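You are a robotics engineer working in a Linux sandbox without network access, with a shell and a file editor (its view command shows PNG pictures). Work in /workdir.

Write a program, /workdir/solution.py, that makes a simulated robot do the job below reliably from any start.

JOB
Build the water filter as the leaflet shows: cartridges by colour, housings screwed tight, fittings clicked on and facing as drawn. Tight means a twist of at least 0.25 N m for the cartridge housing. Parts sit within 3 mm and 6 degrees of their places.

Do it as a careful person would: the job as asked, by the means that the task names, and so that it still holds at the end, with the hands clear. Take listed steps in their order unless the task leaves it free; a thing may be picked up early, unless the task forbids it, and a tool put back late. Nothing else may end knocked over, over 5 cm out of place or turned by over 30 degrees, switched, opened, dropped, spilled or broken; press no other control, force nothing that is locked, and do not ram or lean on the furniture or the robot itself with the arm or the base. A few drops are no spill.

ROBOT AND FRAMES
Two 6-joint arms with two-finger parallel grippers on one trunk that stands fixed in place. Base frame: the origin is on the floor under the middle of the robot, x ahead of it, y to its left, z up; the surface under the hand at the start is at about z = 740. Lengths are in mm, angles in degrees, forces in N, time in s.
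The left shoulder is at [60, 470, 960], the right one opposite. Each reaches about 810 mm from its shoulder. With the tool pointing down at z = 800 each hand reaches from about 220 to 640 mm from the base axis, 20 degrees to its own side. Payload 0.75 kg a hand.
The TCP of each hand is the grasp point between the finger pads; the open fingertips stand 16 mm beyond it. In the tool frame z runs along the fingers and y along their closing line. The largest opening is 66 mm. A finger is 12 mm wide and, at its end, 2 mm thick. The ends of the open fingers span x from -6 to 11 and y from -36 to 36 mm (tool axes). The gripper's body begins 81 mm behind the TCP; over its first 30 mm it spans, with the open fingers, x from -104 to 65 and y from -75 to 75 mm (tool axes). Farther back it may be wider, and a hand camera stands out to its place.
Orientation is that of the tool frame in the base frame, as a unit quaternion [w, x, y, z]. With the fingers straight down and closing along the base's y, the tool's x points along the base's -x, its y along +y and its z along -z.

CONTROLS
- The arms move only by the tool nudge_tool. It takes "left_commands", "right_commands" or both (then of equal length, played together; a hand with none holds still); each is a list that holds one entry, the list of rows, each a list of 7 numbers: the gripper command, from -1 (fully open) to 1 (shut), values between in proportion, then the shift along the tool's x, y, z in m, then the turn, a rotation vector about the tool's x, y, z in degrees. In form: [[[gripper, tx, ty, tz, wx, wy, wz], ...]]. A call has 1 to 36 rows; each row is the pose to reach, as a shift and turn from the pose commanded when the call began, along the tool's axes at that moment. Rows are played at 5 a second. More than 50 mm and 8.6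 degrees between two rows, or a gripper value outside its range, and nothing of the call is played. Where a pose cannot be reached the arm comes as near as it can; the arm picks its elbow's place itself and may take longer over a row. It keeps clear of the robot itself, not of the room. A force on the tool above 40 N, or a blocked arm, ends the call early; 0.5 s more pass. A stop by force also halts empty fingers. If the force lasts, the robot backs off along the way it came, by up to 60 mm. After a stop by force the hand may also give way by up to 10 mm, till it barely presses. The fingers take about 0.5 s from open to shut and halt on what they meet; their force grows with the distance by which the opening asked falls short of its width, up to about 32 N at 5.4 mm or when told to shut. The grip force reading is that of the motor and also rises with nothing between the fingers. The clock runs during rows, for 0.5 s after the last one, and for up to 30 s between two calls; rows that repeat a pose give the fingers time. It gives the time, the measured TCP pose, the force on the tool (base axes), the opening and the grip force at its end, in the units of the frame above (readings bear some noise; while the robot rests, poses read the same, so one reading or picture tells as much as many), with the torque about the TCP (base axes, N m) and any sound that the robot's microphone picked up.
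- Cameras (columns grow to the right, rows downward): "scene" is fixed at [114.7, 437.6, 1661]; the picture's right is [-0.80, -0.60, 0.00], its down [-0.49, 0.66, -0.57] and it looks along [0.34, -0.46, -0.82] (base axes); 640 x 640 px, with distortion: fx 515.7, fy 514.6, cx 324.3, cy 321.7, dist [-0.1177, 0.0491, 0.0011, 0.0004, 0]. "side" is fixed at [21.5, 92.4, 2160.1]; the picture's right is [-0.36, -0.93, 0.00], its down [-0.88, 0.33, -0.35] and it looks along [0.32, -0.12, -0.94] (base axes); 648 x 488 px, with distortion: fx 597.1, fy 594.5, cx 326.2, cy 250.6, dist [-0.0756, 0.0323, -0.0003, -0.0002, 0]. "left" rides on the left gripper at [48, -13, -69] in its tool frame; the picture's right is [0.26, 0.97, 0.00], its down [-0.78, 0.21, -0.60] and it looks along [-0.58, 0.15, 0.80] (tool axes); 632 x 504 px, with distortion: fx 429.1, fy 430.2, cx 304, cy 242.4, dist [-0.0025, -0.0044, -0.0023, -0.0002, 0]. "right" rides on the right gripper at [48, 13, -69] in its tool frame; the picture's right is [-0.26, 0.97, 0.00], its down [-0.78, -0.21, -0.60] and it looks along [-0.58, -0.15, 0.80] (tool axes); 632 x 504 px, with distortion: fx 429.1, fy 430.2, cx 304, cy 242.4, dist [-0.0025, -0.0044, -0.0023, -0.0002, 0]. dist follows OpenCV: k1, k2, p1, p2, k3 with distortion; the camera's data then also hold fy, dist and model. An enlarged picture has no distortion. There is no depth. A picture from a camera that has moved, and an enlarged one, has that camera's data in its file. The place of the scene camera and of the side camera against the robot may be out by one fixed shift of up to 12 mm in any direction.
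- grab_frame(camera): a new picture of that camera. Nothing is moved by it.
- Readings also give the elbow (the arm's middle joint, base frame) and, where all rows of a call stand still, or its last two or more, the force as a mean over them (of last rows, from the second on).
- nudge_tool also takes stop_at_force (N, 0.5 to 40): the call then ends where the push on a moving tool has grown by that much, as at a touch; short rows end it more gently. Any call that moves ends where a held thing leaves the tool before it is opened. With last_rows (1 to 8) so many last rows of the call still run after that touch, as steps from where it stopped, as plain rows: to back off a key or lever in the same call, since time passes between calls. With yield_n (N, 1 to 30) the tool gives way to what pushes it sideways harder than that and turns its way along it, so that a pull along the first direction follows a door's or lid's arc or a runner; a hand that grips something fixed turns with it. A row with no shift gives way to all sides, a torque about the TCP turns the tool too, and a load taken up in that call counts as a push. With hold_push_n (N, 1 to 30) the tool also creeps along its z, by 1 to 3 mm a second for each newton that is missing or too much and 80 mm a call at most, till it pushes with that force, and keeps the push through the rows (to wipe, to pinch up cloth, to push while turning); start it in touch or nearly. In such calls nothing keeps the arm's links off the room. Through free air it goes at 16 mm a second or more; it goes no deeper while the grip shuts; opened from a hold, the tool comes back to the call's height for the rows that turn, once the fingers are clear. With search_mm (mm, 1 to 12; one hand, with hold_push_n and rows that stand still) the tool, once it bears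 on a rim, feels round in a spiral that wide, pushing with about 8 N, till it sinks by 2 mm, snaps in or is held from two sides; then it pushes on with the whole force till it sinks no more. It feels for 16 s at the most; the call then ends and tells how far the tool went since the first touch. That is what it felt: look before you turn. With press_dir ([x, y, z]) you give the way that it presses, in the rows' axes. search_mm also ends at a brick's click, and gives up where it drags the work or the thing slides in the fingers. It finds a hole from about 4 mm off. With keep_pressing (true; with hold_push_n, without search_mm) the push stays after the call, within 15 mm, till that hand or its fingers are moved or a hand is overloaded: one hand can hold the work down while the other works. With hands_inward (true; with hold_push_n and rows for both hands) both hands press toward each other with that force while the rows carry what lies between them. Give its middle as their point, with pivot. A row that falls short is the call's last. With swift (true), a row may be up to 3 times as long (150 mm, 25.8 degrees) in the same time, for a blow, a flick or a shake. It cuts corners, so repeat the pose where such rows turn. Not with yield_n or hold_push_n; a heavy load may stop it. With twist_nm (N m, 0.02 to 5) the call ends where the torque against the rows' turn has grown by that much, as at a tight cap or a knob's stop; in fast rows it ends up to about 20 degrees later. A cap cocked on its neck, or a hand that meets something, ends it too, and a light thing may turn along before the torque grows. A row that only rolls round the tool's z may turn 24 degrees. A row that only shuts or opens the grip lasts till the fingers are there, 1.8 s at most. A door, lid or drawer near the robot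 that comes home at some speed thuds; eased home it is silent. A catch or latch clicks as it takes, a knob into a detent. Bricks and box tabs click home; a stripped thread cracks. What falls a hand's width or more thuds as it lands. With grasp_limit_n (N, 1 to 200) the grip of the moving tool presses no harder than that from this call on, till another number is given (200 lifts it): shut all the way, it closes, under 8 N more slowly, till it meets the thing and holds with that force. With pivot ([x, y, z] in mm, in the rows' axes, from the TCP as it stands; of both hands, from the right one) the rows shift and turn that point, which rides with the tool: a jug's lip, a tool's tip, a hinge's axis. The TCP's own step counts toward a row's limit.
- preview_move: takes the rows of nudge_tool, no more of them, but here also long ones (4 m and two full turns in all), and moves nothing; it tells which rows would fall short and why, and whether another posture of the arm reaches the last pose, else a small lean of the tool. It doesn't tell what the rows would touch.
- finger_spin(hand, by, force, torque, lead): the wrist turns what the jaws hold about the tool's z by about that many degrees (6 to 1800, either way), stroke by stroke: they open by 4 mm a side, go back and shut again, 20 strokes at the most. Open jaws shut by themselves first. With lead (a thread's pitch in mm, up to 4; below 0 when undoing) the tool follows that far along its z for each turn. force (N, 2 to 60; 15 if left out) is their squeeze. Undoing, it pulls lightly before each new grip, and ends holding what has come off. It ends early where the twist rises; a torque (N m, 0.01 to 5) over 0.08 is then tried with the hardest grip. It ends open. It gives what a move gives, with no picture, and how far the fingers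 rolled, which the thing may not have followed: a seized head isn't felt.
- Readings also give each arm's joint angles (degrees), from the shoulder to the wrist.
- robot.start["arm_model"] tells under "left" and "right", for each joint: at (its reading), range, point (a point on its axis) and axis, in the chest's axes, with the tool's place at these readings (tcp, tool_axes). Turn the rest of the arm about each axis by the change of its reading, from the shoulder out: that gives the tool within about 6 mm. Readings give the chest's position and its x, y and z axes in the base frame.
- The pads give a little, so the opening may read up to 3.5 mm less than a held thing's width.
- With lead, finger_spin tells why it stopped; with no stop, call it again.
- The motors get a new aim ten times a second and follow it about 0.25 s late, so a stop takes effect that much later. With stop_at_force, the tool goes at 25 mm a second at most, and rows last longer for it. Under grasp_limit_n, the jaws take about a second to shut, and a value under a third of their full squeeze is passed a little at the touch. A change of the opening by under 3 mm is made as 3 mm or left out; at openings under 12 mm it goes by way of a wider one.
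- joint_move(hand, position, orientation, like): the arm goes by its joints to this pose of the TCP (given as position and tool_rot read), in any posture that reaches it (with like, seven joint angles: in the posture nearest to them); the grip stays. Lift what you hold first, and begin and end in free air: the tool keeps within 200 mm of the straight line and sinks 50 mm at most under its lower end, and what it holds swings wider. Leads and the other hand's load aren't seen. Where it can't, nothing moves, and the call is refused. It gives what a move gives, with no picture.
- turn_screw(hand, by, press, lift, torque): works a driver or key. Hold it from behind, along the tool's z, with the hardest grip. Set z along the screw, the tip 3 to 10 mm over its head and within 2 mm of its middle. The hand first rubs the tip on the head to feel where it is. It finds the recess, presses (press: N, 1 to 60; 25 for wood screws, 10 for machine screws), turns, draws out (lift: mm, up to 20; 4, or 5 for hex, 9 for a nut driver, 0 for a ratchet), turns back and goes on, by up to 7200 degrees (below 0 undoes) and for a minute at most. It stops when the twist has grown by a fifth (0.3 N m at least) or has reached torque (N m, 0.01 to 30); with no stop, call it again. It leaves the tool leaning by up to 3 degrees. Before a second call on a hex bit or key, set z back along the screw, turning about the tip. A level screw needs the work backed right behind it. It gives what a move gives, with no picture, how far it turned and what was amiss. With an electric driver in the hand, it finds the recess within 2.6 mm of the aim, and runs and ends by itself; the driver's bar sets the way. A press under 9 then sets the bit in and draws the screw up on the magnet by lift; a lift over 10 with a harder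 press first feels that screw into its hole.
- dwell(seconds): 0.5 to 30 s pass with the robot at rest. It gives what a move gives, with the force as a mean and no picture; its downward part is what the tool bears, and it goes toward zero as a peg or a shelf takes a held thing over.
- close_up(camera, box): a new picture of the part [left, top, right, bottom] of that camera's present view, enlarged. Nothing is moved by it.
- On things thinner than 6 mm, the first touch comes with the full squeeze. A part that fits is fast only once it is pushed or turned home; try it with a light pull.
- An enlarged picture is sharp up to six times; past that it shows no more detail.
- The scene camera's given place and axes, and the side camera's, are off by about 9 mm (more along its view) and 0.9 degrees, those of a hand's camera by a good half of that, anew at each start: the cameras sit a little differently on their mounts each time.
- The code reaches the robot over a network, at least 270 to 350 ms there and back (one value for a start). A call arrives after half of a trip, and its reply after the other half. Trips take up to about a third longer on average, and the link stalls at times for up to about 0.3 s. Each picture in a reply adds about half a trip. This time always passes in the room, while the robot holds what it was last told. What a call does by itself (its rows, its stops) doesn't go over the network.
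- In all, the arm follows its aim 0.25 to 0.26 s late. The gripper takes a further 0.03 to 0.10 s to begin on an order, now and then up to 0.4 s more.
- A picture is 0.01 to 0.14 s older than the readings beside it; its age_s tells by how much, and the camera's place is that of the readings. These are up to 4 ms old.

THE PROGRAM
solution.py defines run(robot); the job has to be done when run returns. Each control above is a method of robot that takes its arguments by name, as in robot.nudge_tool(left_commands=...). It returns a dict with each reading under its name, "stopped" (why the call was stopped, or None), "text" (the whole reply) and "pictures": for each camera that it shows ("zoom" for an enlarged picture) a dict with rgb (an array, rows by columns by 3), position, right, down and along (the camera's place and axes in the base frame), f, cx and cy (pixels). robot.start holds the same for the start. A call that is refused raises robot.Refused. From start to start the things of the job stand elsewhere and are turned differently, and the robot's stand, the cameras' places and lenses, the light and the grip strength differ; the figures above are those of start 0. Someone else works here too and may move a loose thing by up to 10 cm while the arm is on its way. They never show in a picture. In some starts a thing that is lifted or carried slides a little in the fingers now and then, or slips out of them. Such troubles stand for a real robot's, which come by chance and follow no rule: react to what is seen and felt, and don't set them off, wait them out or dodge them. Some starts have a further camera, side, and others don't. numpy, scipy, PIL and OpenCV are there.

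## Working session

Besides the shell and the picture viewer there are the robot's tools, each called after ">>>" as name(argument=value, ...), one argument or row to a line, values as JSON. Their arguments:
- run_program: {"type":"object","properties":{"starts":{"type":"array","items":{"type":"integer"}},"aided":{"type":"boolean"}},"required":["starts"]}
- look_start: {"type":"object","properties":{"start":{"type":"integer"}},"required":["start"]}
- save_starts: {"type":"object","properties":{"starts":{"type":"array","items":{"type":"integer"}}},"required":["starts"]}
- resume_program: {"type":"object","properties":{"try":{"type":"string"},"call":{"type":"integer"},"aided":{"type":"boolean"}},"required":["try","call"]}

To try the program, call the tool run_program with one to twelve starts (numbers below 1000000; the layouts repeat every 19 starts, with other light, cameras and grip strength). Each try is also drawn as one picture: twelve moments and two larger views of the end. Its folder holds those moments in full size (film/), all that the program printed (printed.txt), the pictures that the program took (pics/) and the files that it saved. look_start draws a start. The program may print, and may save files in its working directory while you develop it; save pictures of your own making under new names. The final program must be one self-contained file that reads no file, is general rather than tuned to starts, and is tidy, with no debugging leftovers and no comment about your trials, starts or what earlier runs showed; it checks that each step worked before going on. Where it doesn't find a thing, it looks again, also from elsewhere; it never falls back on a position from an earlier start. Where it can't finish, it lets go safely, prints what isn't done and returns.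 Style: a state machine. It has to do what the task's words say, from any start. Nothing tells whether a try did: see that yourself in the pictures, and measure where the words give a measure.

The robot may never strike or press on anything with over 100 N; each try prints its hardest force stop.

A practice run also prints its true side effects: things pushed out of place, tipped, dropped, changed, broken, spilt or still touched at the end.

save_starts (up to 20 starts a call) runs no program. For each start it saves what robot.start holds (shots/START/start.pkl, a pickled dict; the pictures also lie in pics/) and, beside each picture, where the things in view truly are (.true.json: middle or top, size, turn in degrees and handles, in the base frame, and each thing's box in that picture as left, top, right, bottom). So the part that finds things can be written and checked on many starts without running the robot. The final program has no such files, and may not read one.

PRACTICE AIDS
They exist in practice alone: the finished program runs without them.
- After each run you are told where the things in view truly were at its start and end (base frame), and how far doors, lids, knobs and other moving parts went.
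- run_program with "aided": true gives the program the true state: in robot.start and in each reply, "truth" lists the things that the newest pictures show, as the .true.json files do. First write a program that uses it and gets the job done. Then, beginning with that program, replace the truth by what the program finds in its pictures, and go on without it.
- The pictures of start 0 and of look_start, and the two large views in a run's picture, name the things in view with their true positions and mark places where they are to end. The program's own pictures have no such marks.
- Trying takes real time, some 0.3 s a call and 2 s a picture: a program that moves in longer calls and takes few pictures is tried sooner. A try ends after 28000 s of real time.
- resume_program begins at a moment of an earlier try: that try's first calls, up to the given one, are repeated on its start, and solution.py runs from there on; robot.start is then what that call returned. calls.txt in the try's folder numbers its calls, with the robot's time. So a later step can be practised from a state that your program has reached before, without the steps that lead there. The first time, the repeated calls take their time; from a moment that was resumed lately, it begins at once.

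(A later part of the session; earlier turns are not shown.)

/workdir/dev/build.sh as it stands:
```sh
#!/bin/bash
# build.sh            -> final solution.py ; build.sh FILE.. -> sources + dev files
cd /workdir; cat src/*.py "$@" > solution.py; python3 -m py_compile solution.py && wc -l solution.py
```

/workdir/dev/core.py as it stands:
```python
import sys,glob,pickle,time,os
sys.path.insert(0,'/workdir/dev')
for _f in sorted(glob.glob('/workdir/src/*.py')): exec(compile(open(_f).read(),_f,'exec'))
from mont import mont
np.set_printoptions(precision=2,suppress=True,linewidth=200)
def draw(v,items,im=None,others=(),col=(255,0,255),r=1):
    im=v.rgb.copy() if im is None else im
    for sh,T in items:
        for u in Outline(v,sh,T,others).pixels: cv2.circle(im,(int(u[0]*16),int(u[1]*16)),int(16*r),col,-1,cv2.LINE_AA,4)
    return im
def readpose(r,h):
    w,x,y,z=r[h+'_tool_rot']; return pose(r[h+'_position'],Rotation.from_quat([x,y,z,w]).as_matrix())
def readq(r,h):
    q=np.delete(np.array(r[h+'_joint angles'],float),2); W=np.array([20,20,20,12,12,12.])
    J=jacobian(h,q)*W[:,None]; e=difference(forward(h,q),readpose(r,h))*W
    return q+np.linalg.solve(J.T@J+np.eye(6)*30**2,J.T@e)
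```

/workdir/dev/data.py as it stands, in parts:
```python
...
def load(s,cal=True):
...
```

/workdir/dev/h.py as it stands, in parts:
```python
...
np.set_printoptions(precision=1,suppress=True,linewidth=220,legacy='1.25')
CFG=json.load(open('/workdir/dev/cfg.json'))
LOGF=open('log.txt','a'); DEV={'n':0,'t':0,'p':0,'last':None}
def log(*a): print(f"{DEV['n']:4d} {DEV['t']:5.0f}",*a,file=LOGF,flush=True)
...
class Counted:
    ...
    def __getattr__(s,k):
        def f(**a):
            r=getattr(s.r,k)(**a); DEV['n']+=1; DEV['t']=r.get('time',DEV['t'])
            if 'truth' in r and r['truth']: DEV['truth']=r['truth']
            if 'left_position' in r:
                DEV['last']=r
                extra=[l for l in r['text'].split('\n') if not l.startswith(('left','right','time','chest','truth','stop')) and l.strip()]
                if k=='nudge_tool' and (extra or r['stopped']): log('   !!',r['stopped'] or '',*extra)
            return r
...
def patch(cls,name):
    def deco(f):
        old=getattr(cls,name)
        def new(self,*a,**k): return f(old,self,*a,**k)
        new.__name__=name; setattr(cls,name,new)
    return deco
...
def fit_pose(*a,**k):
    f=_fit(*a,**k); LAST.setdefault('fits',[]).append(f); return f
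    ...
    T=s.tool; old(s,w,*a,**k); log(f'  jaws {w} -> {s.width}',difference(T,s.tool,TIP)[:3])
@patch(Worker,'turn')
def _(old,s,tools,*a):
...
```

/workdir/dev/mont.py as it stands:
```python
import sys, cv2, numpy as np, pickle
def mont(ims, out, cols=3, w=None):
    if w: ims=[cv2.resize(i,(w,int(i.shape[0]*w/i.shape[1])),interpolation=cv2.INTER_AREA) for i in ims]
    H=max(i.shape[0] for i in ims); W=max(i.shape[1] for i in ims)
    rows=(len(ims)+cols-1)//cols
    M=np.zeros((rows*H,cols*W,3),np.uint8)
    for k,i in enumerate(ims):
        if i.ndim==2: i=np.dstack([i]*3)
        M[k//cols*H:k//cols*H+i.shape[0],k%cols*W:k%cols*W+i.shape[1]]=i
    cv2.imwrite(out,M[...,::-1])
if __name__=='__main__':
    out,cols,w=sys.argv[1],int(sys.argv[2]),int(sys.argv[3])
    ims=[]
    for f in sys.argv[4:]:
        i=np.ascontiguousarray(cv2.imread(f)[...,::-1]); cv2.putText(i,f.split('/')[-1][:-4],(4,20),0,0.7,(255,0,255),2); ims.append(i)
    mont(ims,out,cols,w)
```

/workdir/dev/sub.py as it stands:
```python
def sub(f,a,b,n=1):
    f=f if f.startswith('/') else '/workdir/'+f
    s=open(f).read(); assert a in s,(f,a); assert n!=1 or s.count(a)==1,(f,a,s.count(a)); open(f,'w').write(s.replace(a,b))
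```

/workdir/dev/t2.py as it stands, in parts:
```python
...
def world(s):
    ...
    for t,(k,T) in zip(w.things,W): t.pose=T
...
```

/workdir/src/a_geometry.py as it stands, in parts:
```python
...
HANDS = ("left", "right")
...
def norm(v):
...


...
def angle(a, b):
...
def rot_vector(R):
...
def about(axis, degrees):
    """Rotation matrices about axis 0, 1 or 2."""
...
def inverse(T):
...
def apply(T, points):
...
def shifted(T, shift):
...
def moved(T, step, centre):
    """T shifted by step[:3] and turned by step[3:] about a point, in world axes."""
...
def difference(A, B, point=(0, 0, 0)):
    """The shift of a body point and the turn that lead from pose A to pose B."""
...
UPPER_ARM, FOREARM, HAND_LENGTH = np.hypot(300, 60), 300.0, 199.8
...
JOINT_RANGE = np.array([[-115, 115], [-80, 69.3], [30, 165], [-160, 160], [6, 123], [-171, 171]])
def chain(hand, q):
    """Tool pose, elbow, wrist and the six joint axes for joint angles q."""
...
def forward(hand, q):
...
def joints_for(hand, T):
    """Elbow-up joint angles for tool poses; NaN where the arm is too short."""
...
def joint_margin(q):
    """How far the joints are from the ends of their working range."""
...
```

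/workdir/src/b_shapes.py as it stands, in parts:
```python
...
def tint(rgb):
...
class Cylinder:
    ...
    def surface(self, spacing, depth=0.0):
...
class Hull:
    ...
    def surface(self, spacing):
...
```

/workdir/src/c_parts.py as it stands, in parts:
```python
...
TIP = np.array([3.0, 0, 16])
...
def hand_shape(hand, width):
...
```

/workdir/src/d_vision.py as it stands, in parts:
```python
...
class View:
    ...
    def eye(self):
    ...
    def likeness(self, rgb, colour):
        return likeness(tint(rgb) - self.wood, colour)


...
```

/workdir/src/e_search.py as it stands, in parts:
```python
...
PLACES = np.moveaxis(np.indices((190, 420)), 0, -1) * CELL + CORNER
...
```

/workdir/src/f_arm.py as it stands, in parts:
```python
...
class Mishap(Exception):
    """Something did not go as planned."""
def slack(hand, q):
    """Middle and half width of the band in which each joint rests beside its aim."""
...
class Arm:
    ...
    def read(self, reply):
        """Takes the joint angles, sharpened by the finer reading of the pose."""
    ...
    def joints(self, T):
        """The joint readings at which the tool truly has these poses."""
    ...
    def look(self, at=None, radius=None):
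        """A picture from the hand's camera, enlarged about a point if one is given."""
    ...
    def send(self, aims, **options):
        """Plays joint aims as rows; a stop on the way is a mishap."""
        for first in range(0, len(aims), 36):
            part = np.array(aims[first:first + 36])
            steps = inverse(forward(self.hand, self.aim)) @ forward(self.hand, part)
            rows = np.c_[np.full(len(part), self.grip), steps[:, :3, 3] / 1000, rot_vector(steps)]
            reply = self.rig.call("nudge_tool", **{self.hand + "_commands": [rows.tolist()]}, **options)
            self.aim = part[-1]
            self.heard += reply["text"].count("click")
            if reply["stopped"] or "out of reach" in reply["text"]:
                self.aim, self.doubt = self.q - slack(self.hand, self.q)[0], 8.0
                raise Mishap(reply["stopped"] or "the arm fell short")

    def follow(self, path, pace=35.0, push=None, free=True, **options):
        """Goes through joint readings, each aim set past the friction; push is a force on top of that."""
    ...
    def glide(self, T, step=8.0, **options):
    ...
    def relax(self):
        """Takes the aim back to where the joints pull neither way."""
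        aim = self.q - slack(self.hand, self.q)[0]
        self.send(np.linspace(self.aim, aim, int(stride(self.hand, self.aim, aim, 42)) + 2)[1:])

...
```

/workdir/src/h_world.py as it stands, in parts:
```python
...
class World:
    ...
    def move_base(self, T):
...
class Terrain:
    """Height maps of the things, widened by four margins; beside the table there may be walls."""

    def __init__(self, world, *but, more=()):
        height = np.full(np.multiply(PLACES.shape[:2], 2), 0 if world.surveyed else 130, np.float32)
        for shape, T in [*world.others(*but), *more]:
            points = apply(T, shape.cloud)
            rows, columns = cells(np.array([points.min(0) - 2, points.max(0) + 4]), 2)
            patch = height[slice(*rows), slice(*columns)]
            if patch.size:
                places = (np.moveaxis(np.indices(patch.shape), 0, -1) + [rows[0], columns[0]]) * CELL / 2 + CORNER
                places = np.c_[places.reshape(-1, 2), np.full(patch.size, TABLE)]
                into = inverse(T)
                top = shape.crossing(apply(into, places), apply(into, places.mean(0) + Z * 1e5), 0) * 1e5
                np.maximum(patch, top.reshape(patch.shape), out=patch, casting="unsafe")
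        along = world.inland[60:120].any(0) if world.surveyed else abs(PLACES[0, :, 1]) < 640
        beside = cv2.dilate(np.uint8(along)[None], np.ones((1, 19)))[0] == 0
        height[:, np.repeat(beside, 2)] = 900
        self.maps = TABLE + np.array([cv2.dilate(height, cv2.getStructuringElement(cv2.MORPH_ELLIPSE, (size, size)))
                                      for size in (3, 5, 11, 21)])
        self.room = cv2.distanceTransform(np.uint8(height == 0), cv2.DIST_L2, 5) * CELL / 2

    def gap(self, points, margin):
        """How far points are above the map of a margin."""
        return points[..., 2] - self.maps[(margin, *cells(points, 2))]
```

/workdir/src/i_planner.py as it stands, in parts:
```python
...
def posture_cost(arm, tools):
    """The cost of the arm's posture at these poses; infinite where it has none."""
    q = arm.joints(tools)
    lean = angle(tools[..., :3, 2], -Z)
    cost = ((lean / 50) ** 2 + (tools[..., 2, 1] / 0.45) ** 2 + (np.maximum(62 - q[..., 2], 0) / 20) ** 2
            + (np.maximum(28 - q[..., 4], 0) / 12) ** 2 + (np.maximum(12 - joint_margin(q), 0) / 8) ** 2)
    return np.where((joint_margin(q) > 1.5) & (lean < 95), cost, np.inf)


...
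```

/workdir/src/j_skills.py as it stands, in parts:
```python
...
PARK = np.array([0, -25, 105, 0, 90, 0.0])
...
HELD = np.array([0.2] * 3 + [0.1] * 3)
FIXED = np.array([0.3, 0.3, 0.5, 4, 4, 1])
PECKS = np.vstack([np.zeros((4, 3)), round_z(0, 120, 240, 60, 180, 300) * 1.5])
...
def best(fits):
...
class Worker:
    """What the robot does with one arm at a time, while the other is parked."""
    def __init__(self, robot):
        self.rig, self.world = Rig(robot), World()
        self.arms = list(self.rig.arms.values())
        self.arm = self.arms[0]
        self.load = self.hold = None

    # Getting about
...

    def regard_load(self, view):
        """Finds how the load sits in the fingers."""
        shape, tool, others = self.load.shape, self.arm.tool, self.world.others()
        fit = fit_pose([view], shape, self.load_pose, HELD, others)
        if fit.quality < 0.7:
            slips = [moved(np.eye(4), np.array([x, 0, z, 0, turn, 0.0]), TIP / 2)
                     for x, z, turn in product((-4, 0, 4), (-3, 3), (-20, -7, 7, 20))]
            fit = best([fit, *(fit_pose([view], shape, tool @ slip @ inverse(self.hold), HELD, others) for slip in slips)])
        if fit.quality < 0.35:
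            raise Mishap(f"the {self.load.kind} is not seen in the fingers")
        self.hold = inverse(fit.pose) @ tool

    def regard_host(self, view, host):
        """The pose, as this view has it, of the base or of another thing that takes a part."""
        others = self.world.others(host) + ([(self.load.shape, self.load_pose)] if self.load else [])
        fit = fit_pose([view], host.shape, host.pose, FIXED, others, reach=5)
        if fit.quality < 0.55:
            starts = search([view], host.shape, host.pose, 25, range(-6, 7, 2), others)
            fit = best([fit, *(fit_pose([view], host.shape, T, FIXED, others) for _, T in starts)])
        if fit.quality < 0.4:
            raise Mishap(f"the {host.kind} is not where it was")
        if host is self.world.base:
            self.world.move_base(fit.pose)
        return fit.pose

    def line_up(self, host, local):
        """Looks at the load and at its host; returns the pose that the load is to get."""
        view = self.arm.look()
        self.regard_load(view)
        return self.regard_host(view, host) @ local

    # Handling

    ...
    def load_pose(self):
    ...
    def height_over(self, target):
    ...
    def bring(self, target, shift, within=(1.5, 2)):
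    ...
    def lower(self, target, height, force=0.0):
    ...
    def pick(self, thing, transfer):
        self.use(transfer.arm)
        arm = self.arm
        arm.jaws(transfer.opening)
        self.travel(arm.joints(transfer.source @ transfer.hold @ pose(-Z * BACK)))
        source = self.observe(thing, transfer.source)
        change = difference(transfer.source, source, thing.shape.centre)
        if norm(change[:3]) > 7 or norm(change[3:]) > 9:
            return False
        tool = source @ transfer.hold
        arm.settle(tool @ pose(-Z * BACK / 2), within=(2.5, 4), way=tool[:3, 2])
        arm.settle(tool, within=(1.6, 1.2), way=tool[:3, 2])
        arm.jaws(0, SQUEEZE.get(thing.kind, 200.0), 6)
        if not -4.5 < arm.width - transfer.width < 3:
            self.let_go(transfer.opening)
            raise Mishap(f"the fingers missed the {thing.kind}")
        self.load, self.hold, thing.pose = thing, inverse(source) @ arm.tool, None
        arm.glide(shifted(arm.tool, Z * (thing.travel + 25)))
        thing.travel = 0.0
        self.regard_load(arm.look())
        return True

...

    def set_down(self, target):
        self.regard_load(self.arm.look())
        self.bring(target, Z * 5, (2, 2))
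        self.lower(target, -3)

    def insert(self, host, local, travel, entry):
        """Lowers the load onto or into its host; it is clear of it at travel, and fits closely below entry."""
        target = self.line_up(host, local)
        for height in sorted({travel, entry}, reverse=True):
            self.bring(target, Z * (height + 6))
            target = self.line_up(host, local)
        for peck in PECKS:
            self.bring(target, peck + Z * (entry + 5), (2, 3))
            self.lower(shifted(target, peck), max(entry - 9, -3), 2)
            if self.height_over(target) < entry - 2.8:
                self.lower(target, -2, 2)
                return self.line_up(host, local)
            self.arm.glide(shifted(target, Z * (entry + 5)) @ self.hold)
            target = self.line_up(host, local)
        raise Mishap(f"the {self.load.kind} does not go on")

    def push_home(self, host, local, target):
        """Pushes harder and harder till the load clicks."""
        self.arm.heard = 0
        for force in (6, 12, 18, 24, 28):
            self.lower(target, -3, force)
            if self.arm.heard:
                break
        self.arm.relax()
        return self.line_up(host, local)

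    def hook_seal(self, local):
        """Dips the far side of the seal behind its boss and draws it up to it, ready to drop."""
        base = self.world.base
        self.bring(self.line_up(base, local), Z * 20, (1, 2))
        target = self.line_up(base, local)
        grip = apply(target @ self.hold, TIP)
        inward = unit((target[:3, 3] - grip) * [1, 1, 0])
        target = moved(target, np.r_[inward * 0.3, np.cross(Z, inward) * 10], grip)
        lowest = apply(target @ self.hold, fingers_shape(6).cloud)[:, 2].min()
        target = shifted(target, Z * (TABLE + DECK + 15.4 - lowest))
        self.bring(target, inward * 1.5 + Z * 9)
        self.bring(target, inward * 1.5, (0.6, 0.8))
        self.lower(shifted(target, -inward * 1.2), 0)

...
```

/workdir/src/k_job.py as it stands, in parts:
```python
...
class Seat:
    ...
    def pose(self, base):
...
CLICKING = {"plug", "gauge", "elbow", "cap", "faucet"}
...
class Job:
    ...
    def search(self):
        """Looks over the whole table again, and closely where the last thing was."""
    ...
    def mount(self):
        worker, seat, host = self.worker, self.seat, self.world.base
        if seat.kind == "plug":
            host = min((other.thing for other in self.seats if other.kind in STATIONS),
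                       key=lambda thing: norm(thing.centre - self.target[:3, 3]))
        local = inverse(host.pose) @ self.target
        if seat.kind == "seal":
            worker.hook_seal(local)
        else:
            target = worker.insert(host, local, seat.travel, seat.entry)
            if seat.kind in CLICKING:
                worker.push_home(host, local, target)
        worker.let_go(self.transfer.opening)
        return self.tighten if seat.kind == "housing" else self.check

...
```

View /workdir/v/a.jpg

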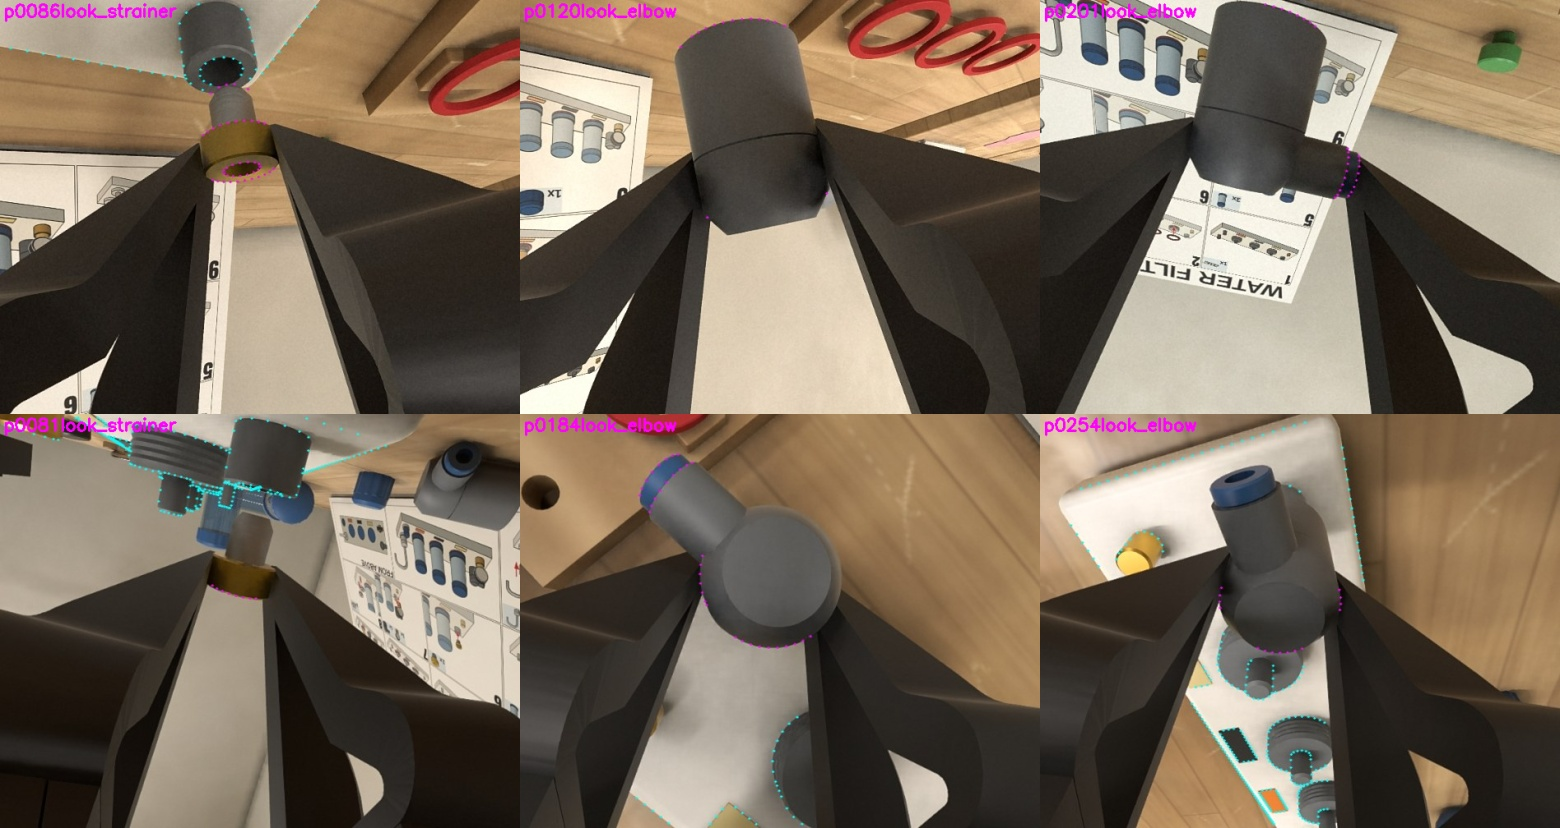

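```bash
cd /workdir && python3 - <<'EOF'
import sys; sys.path.insert(0,'dev')
from core import *
FR=pickle.load(open('runs/031_start37/fr.pkl','rb'))
for h,n,t,a0,aims,q0,q,ok,F,M in FR:
    if n in (97,98,280,282):
        print(n,h,len(aims),ok,'q0',q0,'q',q,'F',F); k=norm(aims-q).argmin(); print(' nearest row',k); print(aims[max(k-2,0):k+3]); T,e,w,_=chain(h,q); print(' tcp',T[:3,3],'z',T[:3,2],'x',T[:3,0],'elbow',e,'wrist',w, 'last',aims[-1])
for h in HANDS: print(h,[x for x in chain(h,PARK)[1:3]],forward(h,PARK)[:3,3])
EOF
```

```text
98 left 39 False q0 [  38.3    58.95   49.05  -12.88   48.86 -102.28] q [  77.9    41.48  107.09 -114.96   51.03  151.51] F [-1.8  6.4  2.8]
 nearest row 36
[[  77.91   32.54  109.6  -114.77   50.95  151.06]
 [  77.91   35.95  108.43 -114.76   50.95  151.06]
 [  77.91   39.47  107.   -114.75   50.95  151.06]
 [  77.91   43.1   105.3  -114.74   50.95  151.06]
 [  77.91   43.1   105.3  -114.74   50.95  151.06]]
 tcp [307.03 -10.45 815.98] z [ 0.82 -0.45 -0.37] x [-0.34  0.14 -0.93] elbow [ 111.08  231.75 1145.01] wrist [143.87  78.8  889.03] last [  77.91   43.1   105.3  -114.74   50.95  151.06]
280 right 24 False q0 [ 33.42  34.28 101.25   1.8   71.23  -2.  ] q [  80.18   40.22  107.09 -107.27   56.25  122.61] F [0.9 1.3 1.4]
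 nearest row 20
[[  74.17   37.61  107.06  -93.05   58.25  106.35]
 [  76.71   38.57  107.14  -98.99   57.44  113.12]
 [  79.25   39.54  107.23 -104.92   56.62  119.88]
 [  81.79   40.5   107.31 -110.85   55.81  126.65]
 [  81.79   42.69  105.43 -110.84   55.81  126.65]]
 tcp [302.12  -1.43 831.06] z [ 0.87  0.36 -0.33] x [-0.12 -0.5  -0.86] elbow [ 100.86 -233.98 1150.33] wrist [128.49 -74.33 897.84] last [  81.79   42.69  105.43 -110.84   55.81  126.65]
282 right 15 False q0 [  80.27   40.34  107.16 -107.57   56.24  122.8 ] q [  80.35   40.4   107.22 -107.56   56.27  122.9 ] F [1.6 0.2 2.1]
 nearest row 0
[[  80.42   37.76  106.53 -107.64   56.57  122.67]
 [  80.74   36.1   106.31 -101.39   59.15  118.46]
 [  81.05   34.45  106.09  -95.13   61.73  114.24]]
 tcp [300.45  -1.12 829.35] z [ 0.87  0.37 -0.33] x [-0.12 -0.5  -0.86] elbow [ 100.27 -233.26 1149.56] wrist [127.21 -74.87 896.21] last [ 84.55  16.24 103.7  -26.33  90.1   67.9 ]
left [array([ -12.41,  470.  , 1257.25]), array([ 283.04,  470.  , 1309.34])] [ 317.73  470.   1112.58]
right [array([ -12.41, -470.  , 1257.25]), array([ 283.04, -470.  , 1309.34])] [ 317.73 -470.   1112.58]
```

View /workdir/runs/031_start37/film.png

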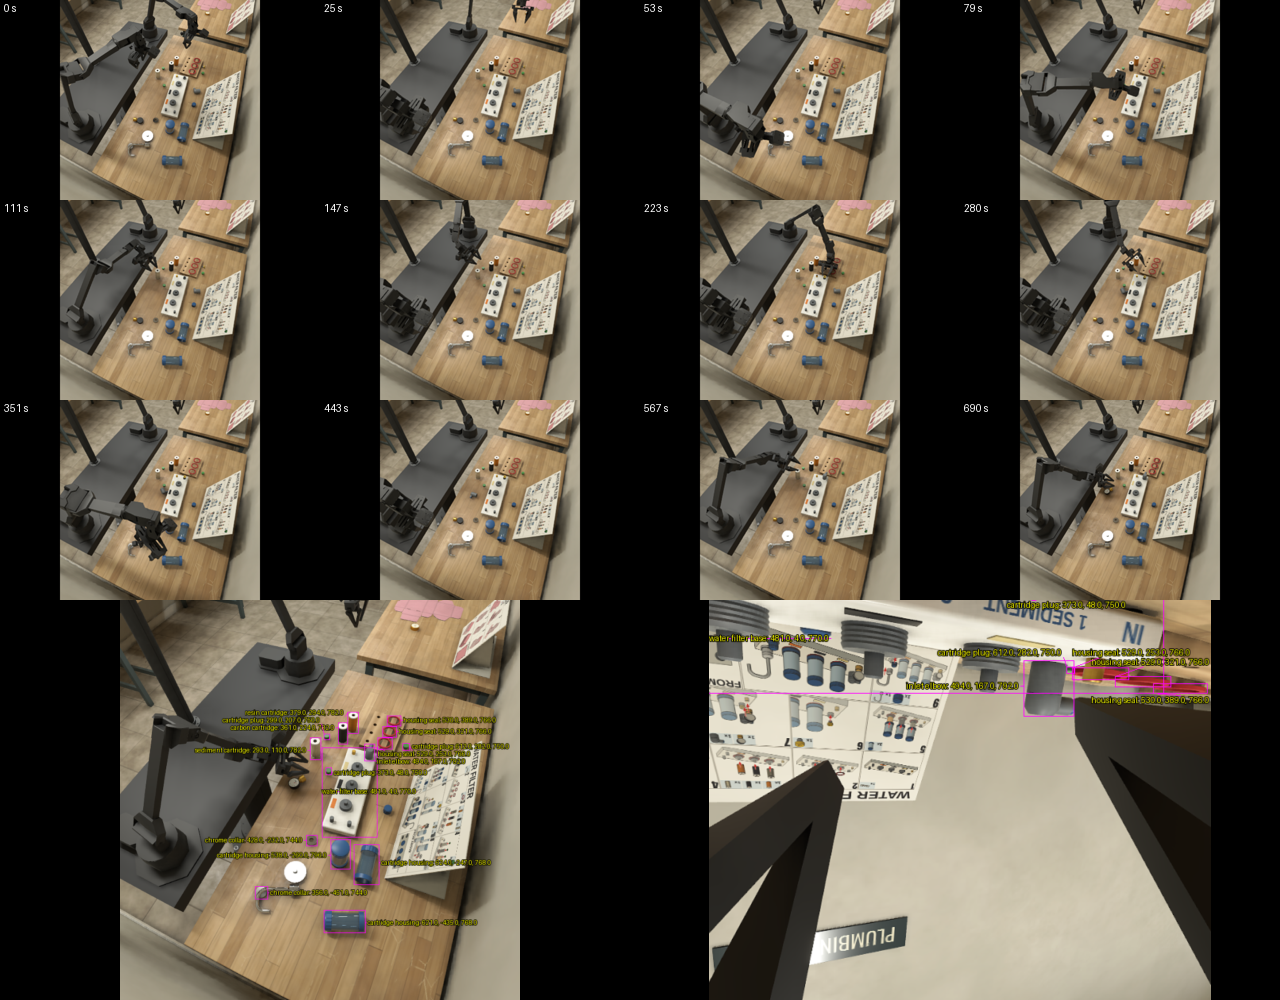

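```bash
cd /workdir && cat > dev/e8.py <<'EOF'
def run(robot):
    robot=Counted(robot); w=Worker(robot)
    for a in w.arms: a.follow([PARK])
    arm=w.arms[1]; h='right'
    def prev(Ts):
        st=inverse(forward(h,arm.aim))@Ts
        r=robot.preview_move(right_commands=[np.c_[-np.ones(len(st)),st[:,:3,3]/1000,rot_vector(st)].tolist()]); return r
    first=True
    for wx,wy,lean,roll,az in [(128,-74,70,0,20),(128,-74,70,180,20),(128,-74,70,90,20),(180,-74,70,0,20),(220,-74,70,0,20),(260,-74,70,0,20),(128,-74,45,0,20),(180,-74,45,0,20),(128,-200,70,0,20),(128,-74,90,0,20),(200,-74,90,0,20),(200,-100,10,0,20),(240,-100,10,0,20),(250,-470,60,0,0),(200,-350,50,0,40)]:
        R=about(2,az)@about(1,180.-lean)@about(2,roll)
        zs=np.arange(1050,800,-10.)
        Ts=np.array([pose(np.array([wx,wy,z])+R[:,2]*HAND_LENGTH,R) for z in zs])
        q=joints_for(h,Ts[0])
        if joint_margin(q)<-10: log(wx,wy,lean,roll,'no',q); continue
        try:
            arm.follow([np.clip(q,*JOINT_RANGE.T)])
            r=prev(Ts); log(wx,wy,lean,roll,q,r['text'][:420].replace('\n',' | '))
        except Exception as e: log(wx,wy,lean,roll,repr(e))
EOF
dev/build.sh dev/h.py dev/e8.py
```

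```text
2196 solution.py
```

>>> run_program(
  starts=[37],
)

```text
start 37: the program ran to its end; ended at 57 s after 29 calls; force stops 0; side effects: none; picture: runs/032_start37/film.png
truly, at the start (base frame, mm): water filter base middle [481.0, 4.0, 770.0], turned -84.0 degrees; housing seal middle [529.0, 389.0, 766.0], turned -90.0 degrees; sediment cartridge middle [293.0, 110.0, 782.0], turned 53.0 degrees; cartridge plug middle [373.0, 48.0, 750.0], turned -120.0 degrees; housing seal middle [529.0, 321.0, 766.0], turned -90.0 degrees; carbon cartridge middle [361.0, 224.0, 782.0], turned -124.0 degrees; cartridge plug middle [299.0, 207.0, 750.0], turned -179.0 degrees; housing seal middle [529.0, 253.0, 766.0], turned -90.0 degrees; resin cartridge middle [379.0, 294.0, 782.0], turned 167.0 degrees; cartridge plug middle [612.0, 282.0, 750.0], turned -63.0 degrees; inlet strainer middle [599.0, 357.0, 748.0], turned -54.0 degrees; chrome collar middle [356.0, -451.0, 744.0], turned 141.0 degrees; chrome collar middle [428.0, -232.0, 744.0], turned 70.0 degrees; cartridge housing middle [624.0, -247.0, 768.0], turned 97.0 degrees; cartridge housing middle [621.0, -435.0, 768.0], turned -159.0 degrees; cartridge housing middle [538.0, -260.0, 796.0], turned -113.0 degrees
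truly, at the end (base frame, mm): water filter base middle [481.0, 4.0, 770.0], turned -84.0 degrees; housing seal middle [529.0, 389.0, 766.0], turned -90.0 degrees; sediment cartridge middle [293.0, 110.0, 782.0], turned 53.0 degrees; cartridge plug middle [373.0, 48.0, 750.0], turned -120.0 degrees; housing seal middle [529.0, 321.0, 766.0], turned -90.0 degrees; carbon cartridge middle [361.0, 224.0, 782.0], turned -124.0 degrees; cartridge plug middle [299.0, 207.0, 750.0], turned -179.0 degrees; housing seal middle [529.0, 253.0, 766.0], turned -90.0 degrees; resin cartridge middle [379.0, 294.0, 782.0], turned 167.0 degrees; cartridge plug middle [612.0, 282.0, 750.0], turned -63.0 degrees; inlet strainer middle [599.0, 357.0, 748.0], turned -54.0 degrees; chrome collar middle [356.0, -451.0, 744.0], turned 141.0 degrees; chrome collar middle [428.0, -232.0, 744.0], turned 70.0 degrees; cartridge housing middle [624.0, -247.0, 768.0], turned 97.0 degrees; cartridge housing middle [621.0, -435.0, 768.0], turned -159.0 degrees; cartridge housing middle [538.0, -260.0, 796.0], turned -113.0 degrees
```

```bash
cd /workdir && cut -c11-520 runs/032_start37/log.txt
```

```text
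 128 -74 70 0 [ 80.3  19.5 105.7 -89.2  54.7 119.6] right hand would fall short: row 17, 18, 19, 20, 21, 22, 23, 24, 25 (row 17: the arm would meet the robot's body; short by 4.0 mm and 0.0 degrees; no clear posture reaches the last pose from here; it does with the tool turned by [-10.0, 28.0, 0.0] degrees about the base axes)
 128 -74 70 180 [ 80.3  19.5 105.7 -89.2  54.7 -60.4] right hand would fall short: row 9, 10, 11, 12, 13, 14, 15, 16, 17, 18, 19, 20, 21, 22, 23, 24, 25 (row 9: the arm would meet the robot's body; short by 4.0 mm and 0.0 degrees; no clear posture reaches the last pose from here)
 128 -74 70 90 [  80.3   19.5  105.7  -89.2   54.7 -150.4] right hand would fall short: row 17, 18, 19, 20, 21, 22, 23, 24, 25 (row 17: the arm would meet the robot's body; short by 5.0 mm and 0.0 degrees; no clear posture reaches the last pose from here; it does with the tool turned by [-10.0, 28.0, 0.0] degrees about the base axes)
 180 -74 70 0 [ 73.1  21.3 102.6 -92.4  48.8 118.1] right hand would fall short: row 21, 22, 23, 24, 25 (row 21: the arm would meet the robot's body; short by 12.0 mm and 0.0 degrees; no clear posture reaches the last pose from here; it does with the tool turned by [-5.0, 14.0, 0.0] degrees about the base axes)
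 220 -74 70 0 [ 68.   23.4  99.2 -94.1  44.4 116.5] every row is in reach
 260 -74 70 0 [ 63.2  26.1  94.6 -94.9  40.2 114.3] every row is in reach
 128 -74 45 0 [ 80.3  19.5 105.7 -58.5  46.   99.6] right hand would fall short: row 10, 11, 12, 13, 14, 15, 16, 17, 18, 19, 20, 21, 22, 23, 24, 25 (row 10: the arm would meet the robot's body; short by 10.0 mm and 0.0 degrees; no clear posture reaches the last pose from here; it does with the tool turned by [-10.0, 28.0, 0.0] degrees about the base axes)
 180 -74 45 0 [ 73.1  21.3 102.6 -58.3  41.7  93.7] right hand would fall short: row 18, 19, 20, 21, 22, 23, 24, 25 (row 18: the arm would meet the robot's body; short by 11.0 mm and 0.0 degrees; no clear posture reaches the last pose from here; it does with the tool turned by [-5.0, 14.0, 0.0] degrees about the base axes)
 128 -200 70 0 [ 75.9   0.7 133.6 -99.   51.9 131.1] right hand would fall short: row 18, 19, 20, 21, 22, 23, 24, 25 (row 18: the arm would meet the robot's body; short by 13.0 mm and 0.0 degrees; no clear posture reaches the last pose from here; it does with the tool turned by [-10.0, 28.0, 0.0] degrees about the base axes)
 128 -74 90 0 [  80.3   19.5  105.7 -108.2   66.1  129.1] right hand would fall short: row 19, 20, 21, 22, 23, 24, 25 (row 19: the arm would meet the robot's body; short by 6.0 mm and 0.0 degrees; no clear posture reaches the last pose from here; it does with the tool turned by [-7.0, 20.0, -21.0] degrees about the base axes)
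 200 -74 90 0 [  70.5   22.3  101.  -114.3   57.9  130.4] right hand would fall short: row 23, 24, 25 (row 23: the arm would meet the robot's body; short by 6.0 mm and 0.0 degrees; no clear posture reaches the last pose from here; it does with the tool turned by [-5.0, 14.0, 0.0] degrees about the base axes)
 200 -100 10 0 [ 69.3  18.5 107.3 -10.2  48.1  55.7] right hand would fall short: row 9, 10, 11, 12, 13, 14, 15, 16, 17, 18, 19, 20, 21, 22, 23, 24, 25 (row 9: the arm would meet the robot's body; short by 6.0 mm and 0.0 degrees; no clear posture reaches the last pose from here; it does with the tool turned by [-13.0, 6.0, -2.0] degrees about the base axes)
 240 -100 10 0 [ 64.1  21.  103.2  -9.2  48.9  49.7] every row is in reach
 250 -470 60 0 no [  0.  -14.8 150.7 180.   15.9 180. ]
 200 -350 50 0 no [  40.6  -16.   151.7 -175.4    5.8  175.8]
```

```bash
cd /workdir && python3 - <<'EOF'
import sys; sys.path.insert(0,'dev')
from core import *
C=[(128,-74,70,0,894),(128,-74,70,180,974),(128,-74,70,90,895),(180,-74,70,0,862),(128,-74,45,0,970),(180,-74,45,0,891),(128,-200,70,0,893),(128,-74,90,0,876),(200,-74,90,0,836),(200,-100,10,0,976),(220,-74,70,0,810),(240,-100,10,0,810)]
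P=np.vstack([s.surface(6.) for s in hand_shape('right',66).solids])
for wx,wy,lean,roll,z in C:
    R=about(2,20)@about(1,180.-lean)@about(2,roll); T=pose(np.array([wx,wy,z])+R[:,2]*HAND_LENGTH,R); p=apply(T,P)
    print(wx,wy,lean,roll,[int(p[p[:,0]<Xf,2].min(initial=9999)) for Xf in (160,180,190,200,210,220,230,240)])
EOF
```

```text
128 -74 70 0 [820, 812, 808, 795, 790, 790, 790, 790]
128 -74 70 180 [848, 840, 840, 840, 840, 840, 840, 840]
128 -74 70 90 [842, 837, 787, 785, 780, 780, 780, 780]
180 -74 70 0 [829, 821, 817, 813, 809, 786, 782, 778]
128 -74 45 0 [839, 835, 835, 835, 835, 831, 825, 819]
180 -74 45 0 [858, 806, 794, 786, 760, 757, 756, 756]
128 -200 70 0 [819, 811, 807, 794, 789, 789, 789, 789]
128 -74 90 0 [838, 838, 821, 821, 821, 820, 808, 808]
200 -74 90 0 [9999, 798, 798, 798, 798, 798, 798, 798]
200 -100 10 0 [839, 831, 815, 791, 776, 761, 761, 761]
220 -74 70 0 [9999, 9999, 781, 777, 773, 769, 765, 761]
240 -100 10 0 [9999, 9999, 683, 673, 668, 665, 649, 625]
```

```bash
cd /workdir && cat > /tmp/e.py <<'EOF'
import sys; sys.path.insert(0,'dev')
from sub import sub
# arm
sub('src/f_arm.py','''self.heard += reply["text"].count("click")''','''self.heard += reply["text"].count("snap") + reply["text"].count("click")''')
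sub('src/f_arm.py','''        """Takes the aim back to where the joints pull neither way."""
        aim = self.q - slack(self.hand, self.q)[0]
''','''        """Takes the aim back to where friction alone holds the joints."""
        middle, half = slack(self.hand, self.q)
        aim = self.q - middle + np.clip(self.aim + middle - self.q, -half, half) / 2
''')
# terrain
sub('src/h_world.py','''"""Height maps of the things, widened by four margins; beside the table there may be walls."""''',
'''"""Height maps of the things and the robot's deck, widened by four margins; beside the table may be walls."""''')
sub('src/h_world.py','''        height[:, np.repeat(beside, 2)] = 900
''','''        height[np.repeat(PLACES[:, 0, 0] < 188, 2)] = 110
        height[:, np.repeat(beside, 2)] = 900
''')
sub('src/d_vision.py','''        return likeness(tint(rgb) - self.wood, colour)
''','''        """How well pixels match a colour, in the light or in the shade."""
        tints = tint(rgb) - self.wood
        return np.maximum(likeness(tints, colour), 0.9 * likeness(tints + np.float32(Z * 0.6), colour))
''')
sub('src/i_planner.py','''    cost = ((lean / 50) ** 2 + (tools[..., 2, 1] / 0.45) ** 2 + (np.maximum(62 - q[..., 2], 0) / 20) ** 2
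''','''    gaze = angle(tools[..., :3, :3] @ arm.mount[:3, 2], -Z)
    cost = ((lean / 50) ** 2 + (np.maximum(gaze - 60, 0) / 35) ** 2 + (tools[..., 2, 1] / 0.45) ** 2
            + (np.maximum(62 - q[..., 2], 0) / 20) ** 2
''')
s=open('src/j_skills.py').read()
a=s.index('    def regard_load('); b=s.index('    def line_up(')
s=s[:a]+'''    def regard_load(self, view):
        """Finds how the load sits in the fingers: as it was gripped, unless it has clearly slid."""
        shape, tool, others = self.load.shape, self.arm.tool, self.world.others()
        fit = fit_pose([view], shape, self.load_pose, HELD, others, anchor=tool @ inverse(self.gripped))
        if fit.quality < 0.7:
            slips = [moved(np.eye(4), np.array([x, 0, z, 0, turn, 0.0]), TIP / 2)
                     for x, z, turn in product((-5, 0, 5), (-4, 0, 4), (-15, 0, 15))]
            slid = best(fit_pose([view], shape, tool @ slip @ inverse(self.hold), HELD, others) for slip in slips)
            if slid.quality > fit.quality + 0.15:
                fit, self.gripped = slid, inverse(slid.pose) @ tool
        if fit.quality > 0.4:
            self.hold = inverse(fit.pose) @ tool
        elif fit.seen > 0.4:
            raise Mishap(f"the {self.load.kind} is not seen in the fingers")

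    def regard_host(self, view, host):
        """The pose, as this view has it, of the base or of another thing that takes a part."""
        others = self.world.others(host) + ([(self.load.shape, self.load_pose)] if self.load else [])
        fit = fit_pose([view], host.shape, host.pose, FIXED, others, reach=5)
        if fit.quality < 0.55 and fit.seen < 0.15:
            return host.pose
        if fit.quality < 0.55:
            starts = search([view], host.shape, host.pose, 25, range(-6, 7, 2), others)
            pushed = best(fit_pose([view], host.shape, T, FIXED / 4, others) for _, T in starts)
            fit = pushed if pushed.quality > fit.quality + 0.15 else fit
        if fit.quality < 0.35:
            raise Mishap(f"the {host.kind} is not where it was")
        if host is self.world.base and norm(apply(fit.pose, host.shape.cloud) - apply(host.pose, host.shape.cloud)).max() > 2.5:
            self.world.move_base(fit.pose)
        return fit.pose

'''+s[b:]
a=s.index('    def set_down('); b=s.index('    def hook_seal(')
s=s[:a]+'''    def set_down(self, target):
        self.regard_load(self.arm.look())
        self.bring(target, Z * 6, (3, 3))
        self.lower(target, -3)
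        self.arm.relax()

    def sink(self, target):
        """Lowers the load bit by bit till it rests on something; returns its height over the target."""
        height = self.height_over(target)
        while height > -2 and self.height_over(target) < height + 4.5:
            height = max(height - 14, -2)
            self.lower(target, height, 2)
        return self.height_over(target)

    def insert(self, host, local, travel, entry):
        """Lowers the load onto or into its host; it is clear of it at travel, and fits closely below entry."""
        target = self.line_up(host, local)
        for height in sorted({travel, entry}, reverse=True):
            self.bring(target, Z * (height + 6))
            target = self.line_up(host, local)
        for peck in PECKS:
            self.bring(target, peck + Z * (entry + 5), (2, 3))
            if self.sink(shifted(target, peck)) < min(4, 0.55 * entry):
                return target
            self.arm.glide(shifted(target, Z * (entry + 8)) @ self.hold)
            target = self.line_up(host, local)
        raise Mishap(f"the {self.load.kind} does not go on")

    def push_home(self, target):
        """Pushes harder and harder till the load clicks; tells whether it did."""
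        target = pose(np.r_[self.load_pose[:2, 3], target[2, 3]], target[:3, :3])
        for force in (8, 14, 20, 26):
            if not self.arm.heard:
                self.lower(target, -3, force)
        return self.arm.heard > 0

'''+s[b:]
s=s.replace("        self.load = self.hold = None\n","        self.load = self.hold = self.gripped = None\n")
s=s.replace("        self.load, self.hold, thing.pose = thing, inverse(source) @ arm.tool, None\n","        self.hold = self.gripped = inverse(source) @ arm.tool\n        self.load, thing.pose = thing, None\n")
s=s.replace("FIXED = np.array([0.3, 0.3, 0.5, 4, 4, 1])","FIXED = np.array([0.4, 0.4, 1, 8, 8, 4])")
open('src/j_skills.py','w').write(s)
sub('src/k_job.py','''            target = worker.insert(host, local, seat.travel, seat.entry)
            if seat.kind in CLICKING:
                worker.push_home(host, local, target)
''','''            worker.arm.heard = 0
            target = worker.insert(host, local, seat.travel, seat.entry)
            if seat.kind in CLICKING:
                worker.push_home(target)
            worker.arm.relax()
''')
sub('dev/h.py',"""                extra=[l for l in r['text'].split('\\n') if not l.startswith(('left','right','time','chest','truth','stop')) and l.strip()]""",
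"""                extra=[l[:200] for l in r['text'].split('\\n') if (not l.startswith(('left','right','time','chest','truth','stop')) or 'reach' in l) and l.strip()]""")
sub('dev/h.py','''CFG=json.load(open('/workdir/dev/cfg.json'))
''','''CFG=json.load(open('/workdir/dev/cfg.json')); CFG.update(CFG.get(os.getcwd().split('start')[-1],{}))
''')
sub('dev/h.py','''@patch(Worker,'turn')''','''@patch(Worker,'push_home')
def _(old,s,T):
    r=old(s,T); log('  home',r)
    if CFG.get('probe'):
        a=s.arm; a.relax(); H=a.tool; c=s.load_pose[:3,3]
        for d in (8,-8,0):
            a.glide(moved(H,np.r_[0,0,0,0,0,d],c),free=False); log('   twist',d,difference(H,a.tool)[3:],a.torque*100); s.regard_load(a.look())
        a.glide(H,push=Z*5); log('   pull',difference(H,a.tool)[:3],a.force); a.glide(H,free=False)
    return r
@patch(Worker,'turn')''')
EOF
python3 /tmp/e.py; echo '{"kinds":["strainer","gauge","elbow","collar","cap","faucet"],"mishaps":3,"probe":1,"32":{"kinds":["sediment","carbon","resin","plug","housing"]},"46":{"kinds":["sediment","carbon","resin","plug","housing"]}}' > dev/cfg.json; dev/build.sh dev/h.py
```

```text
2207 solution.py
```

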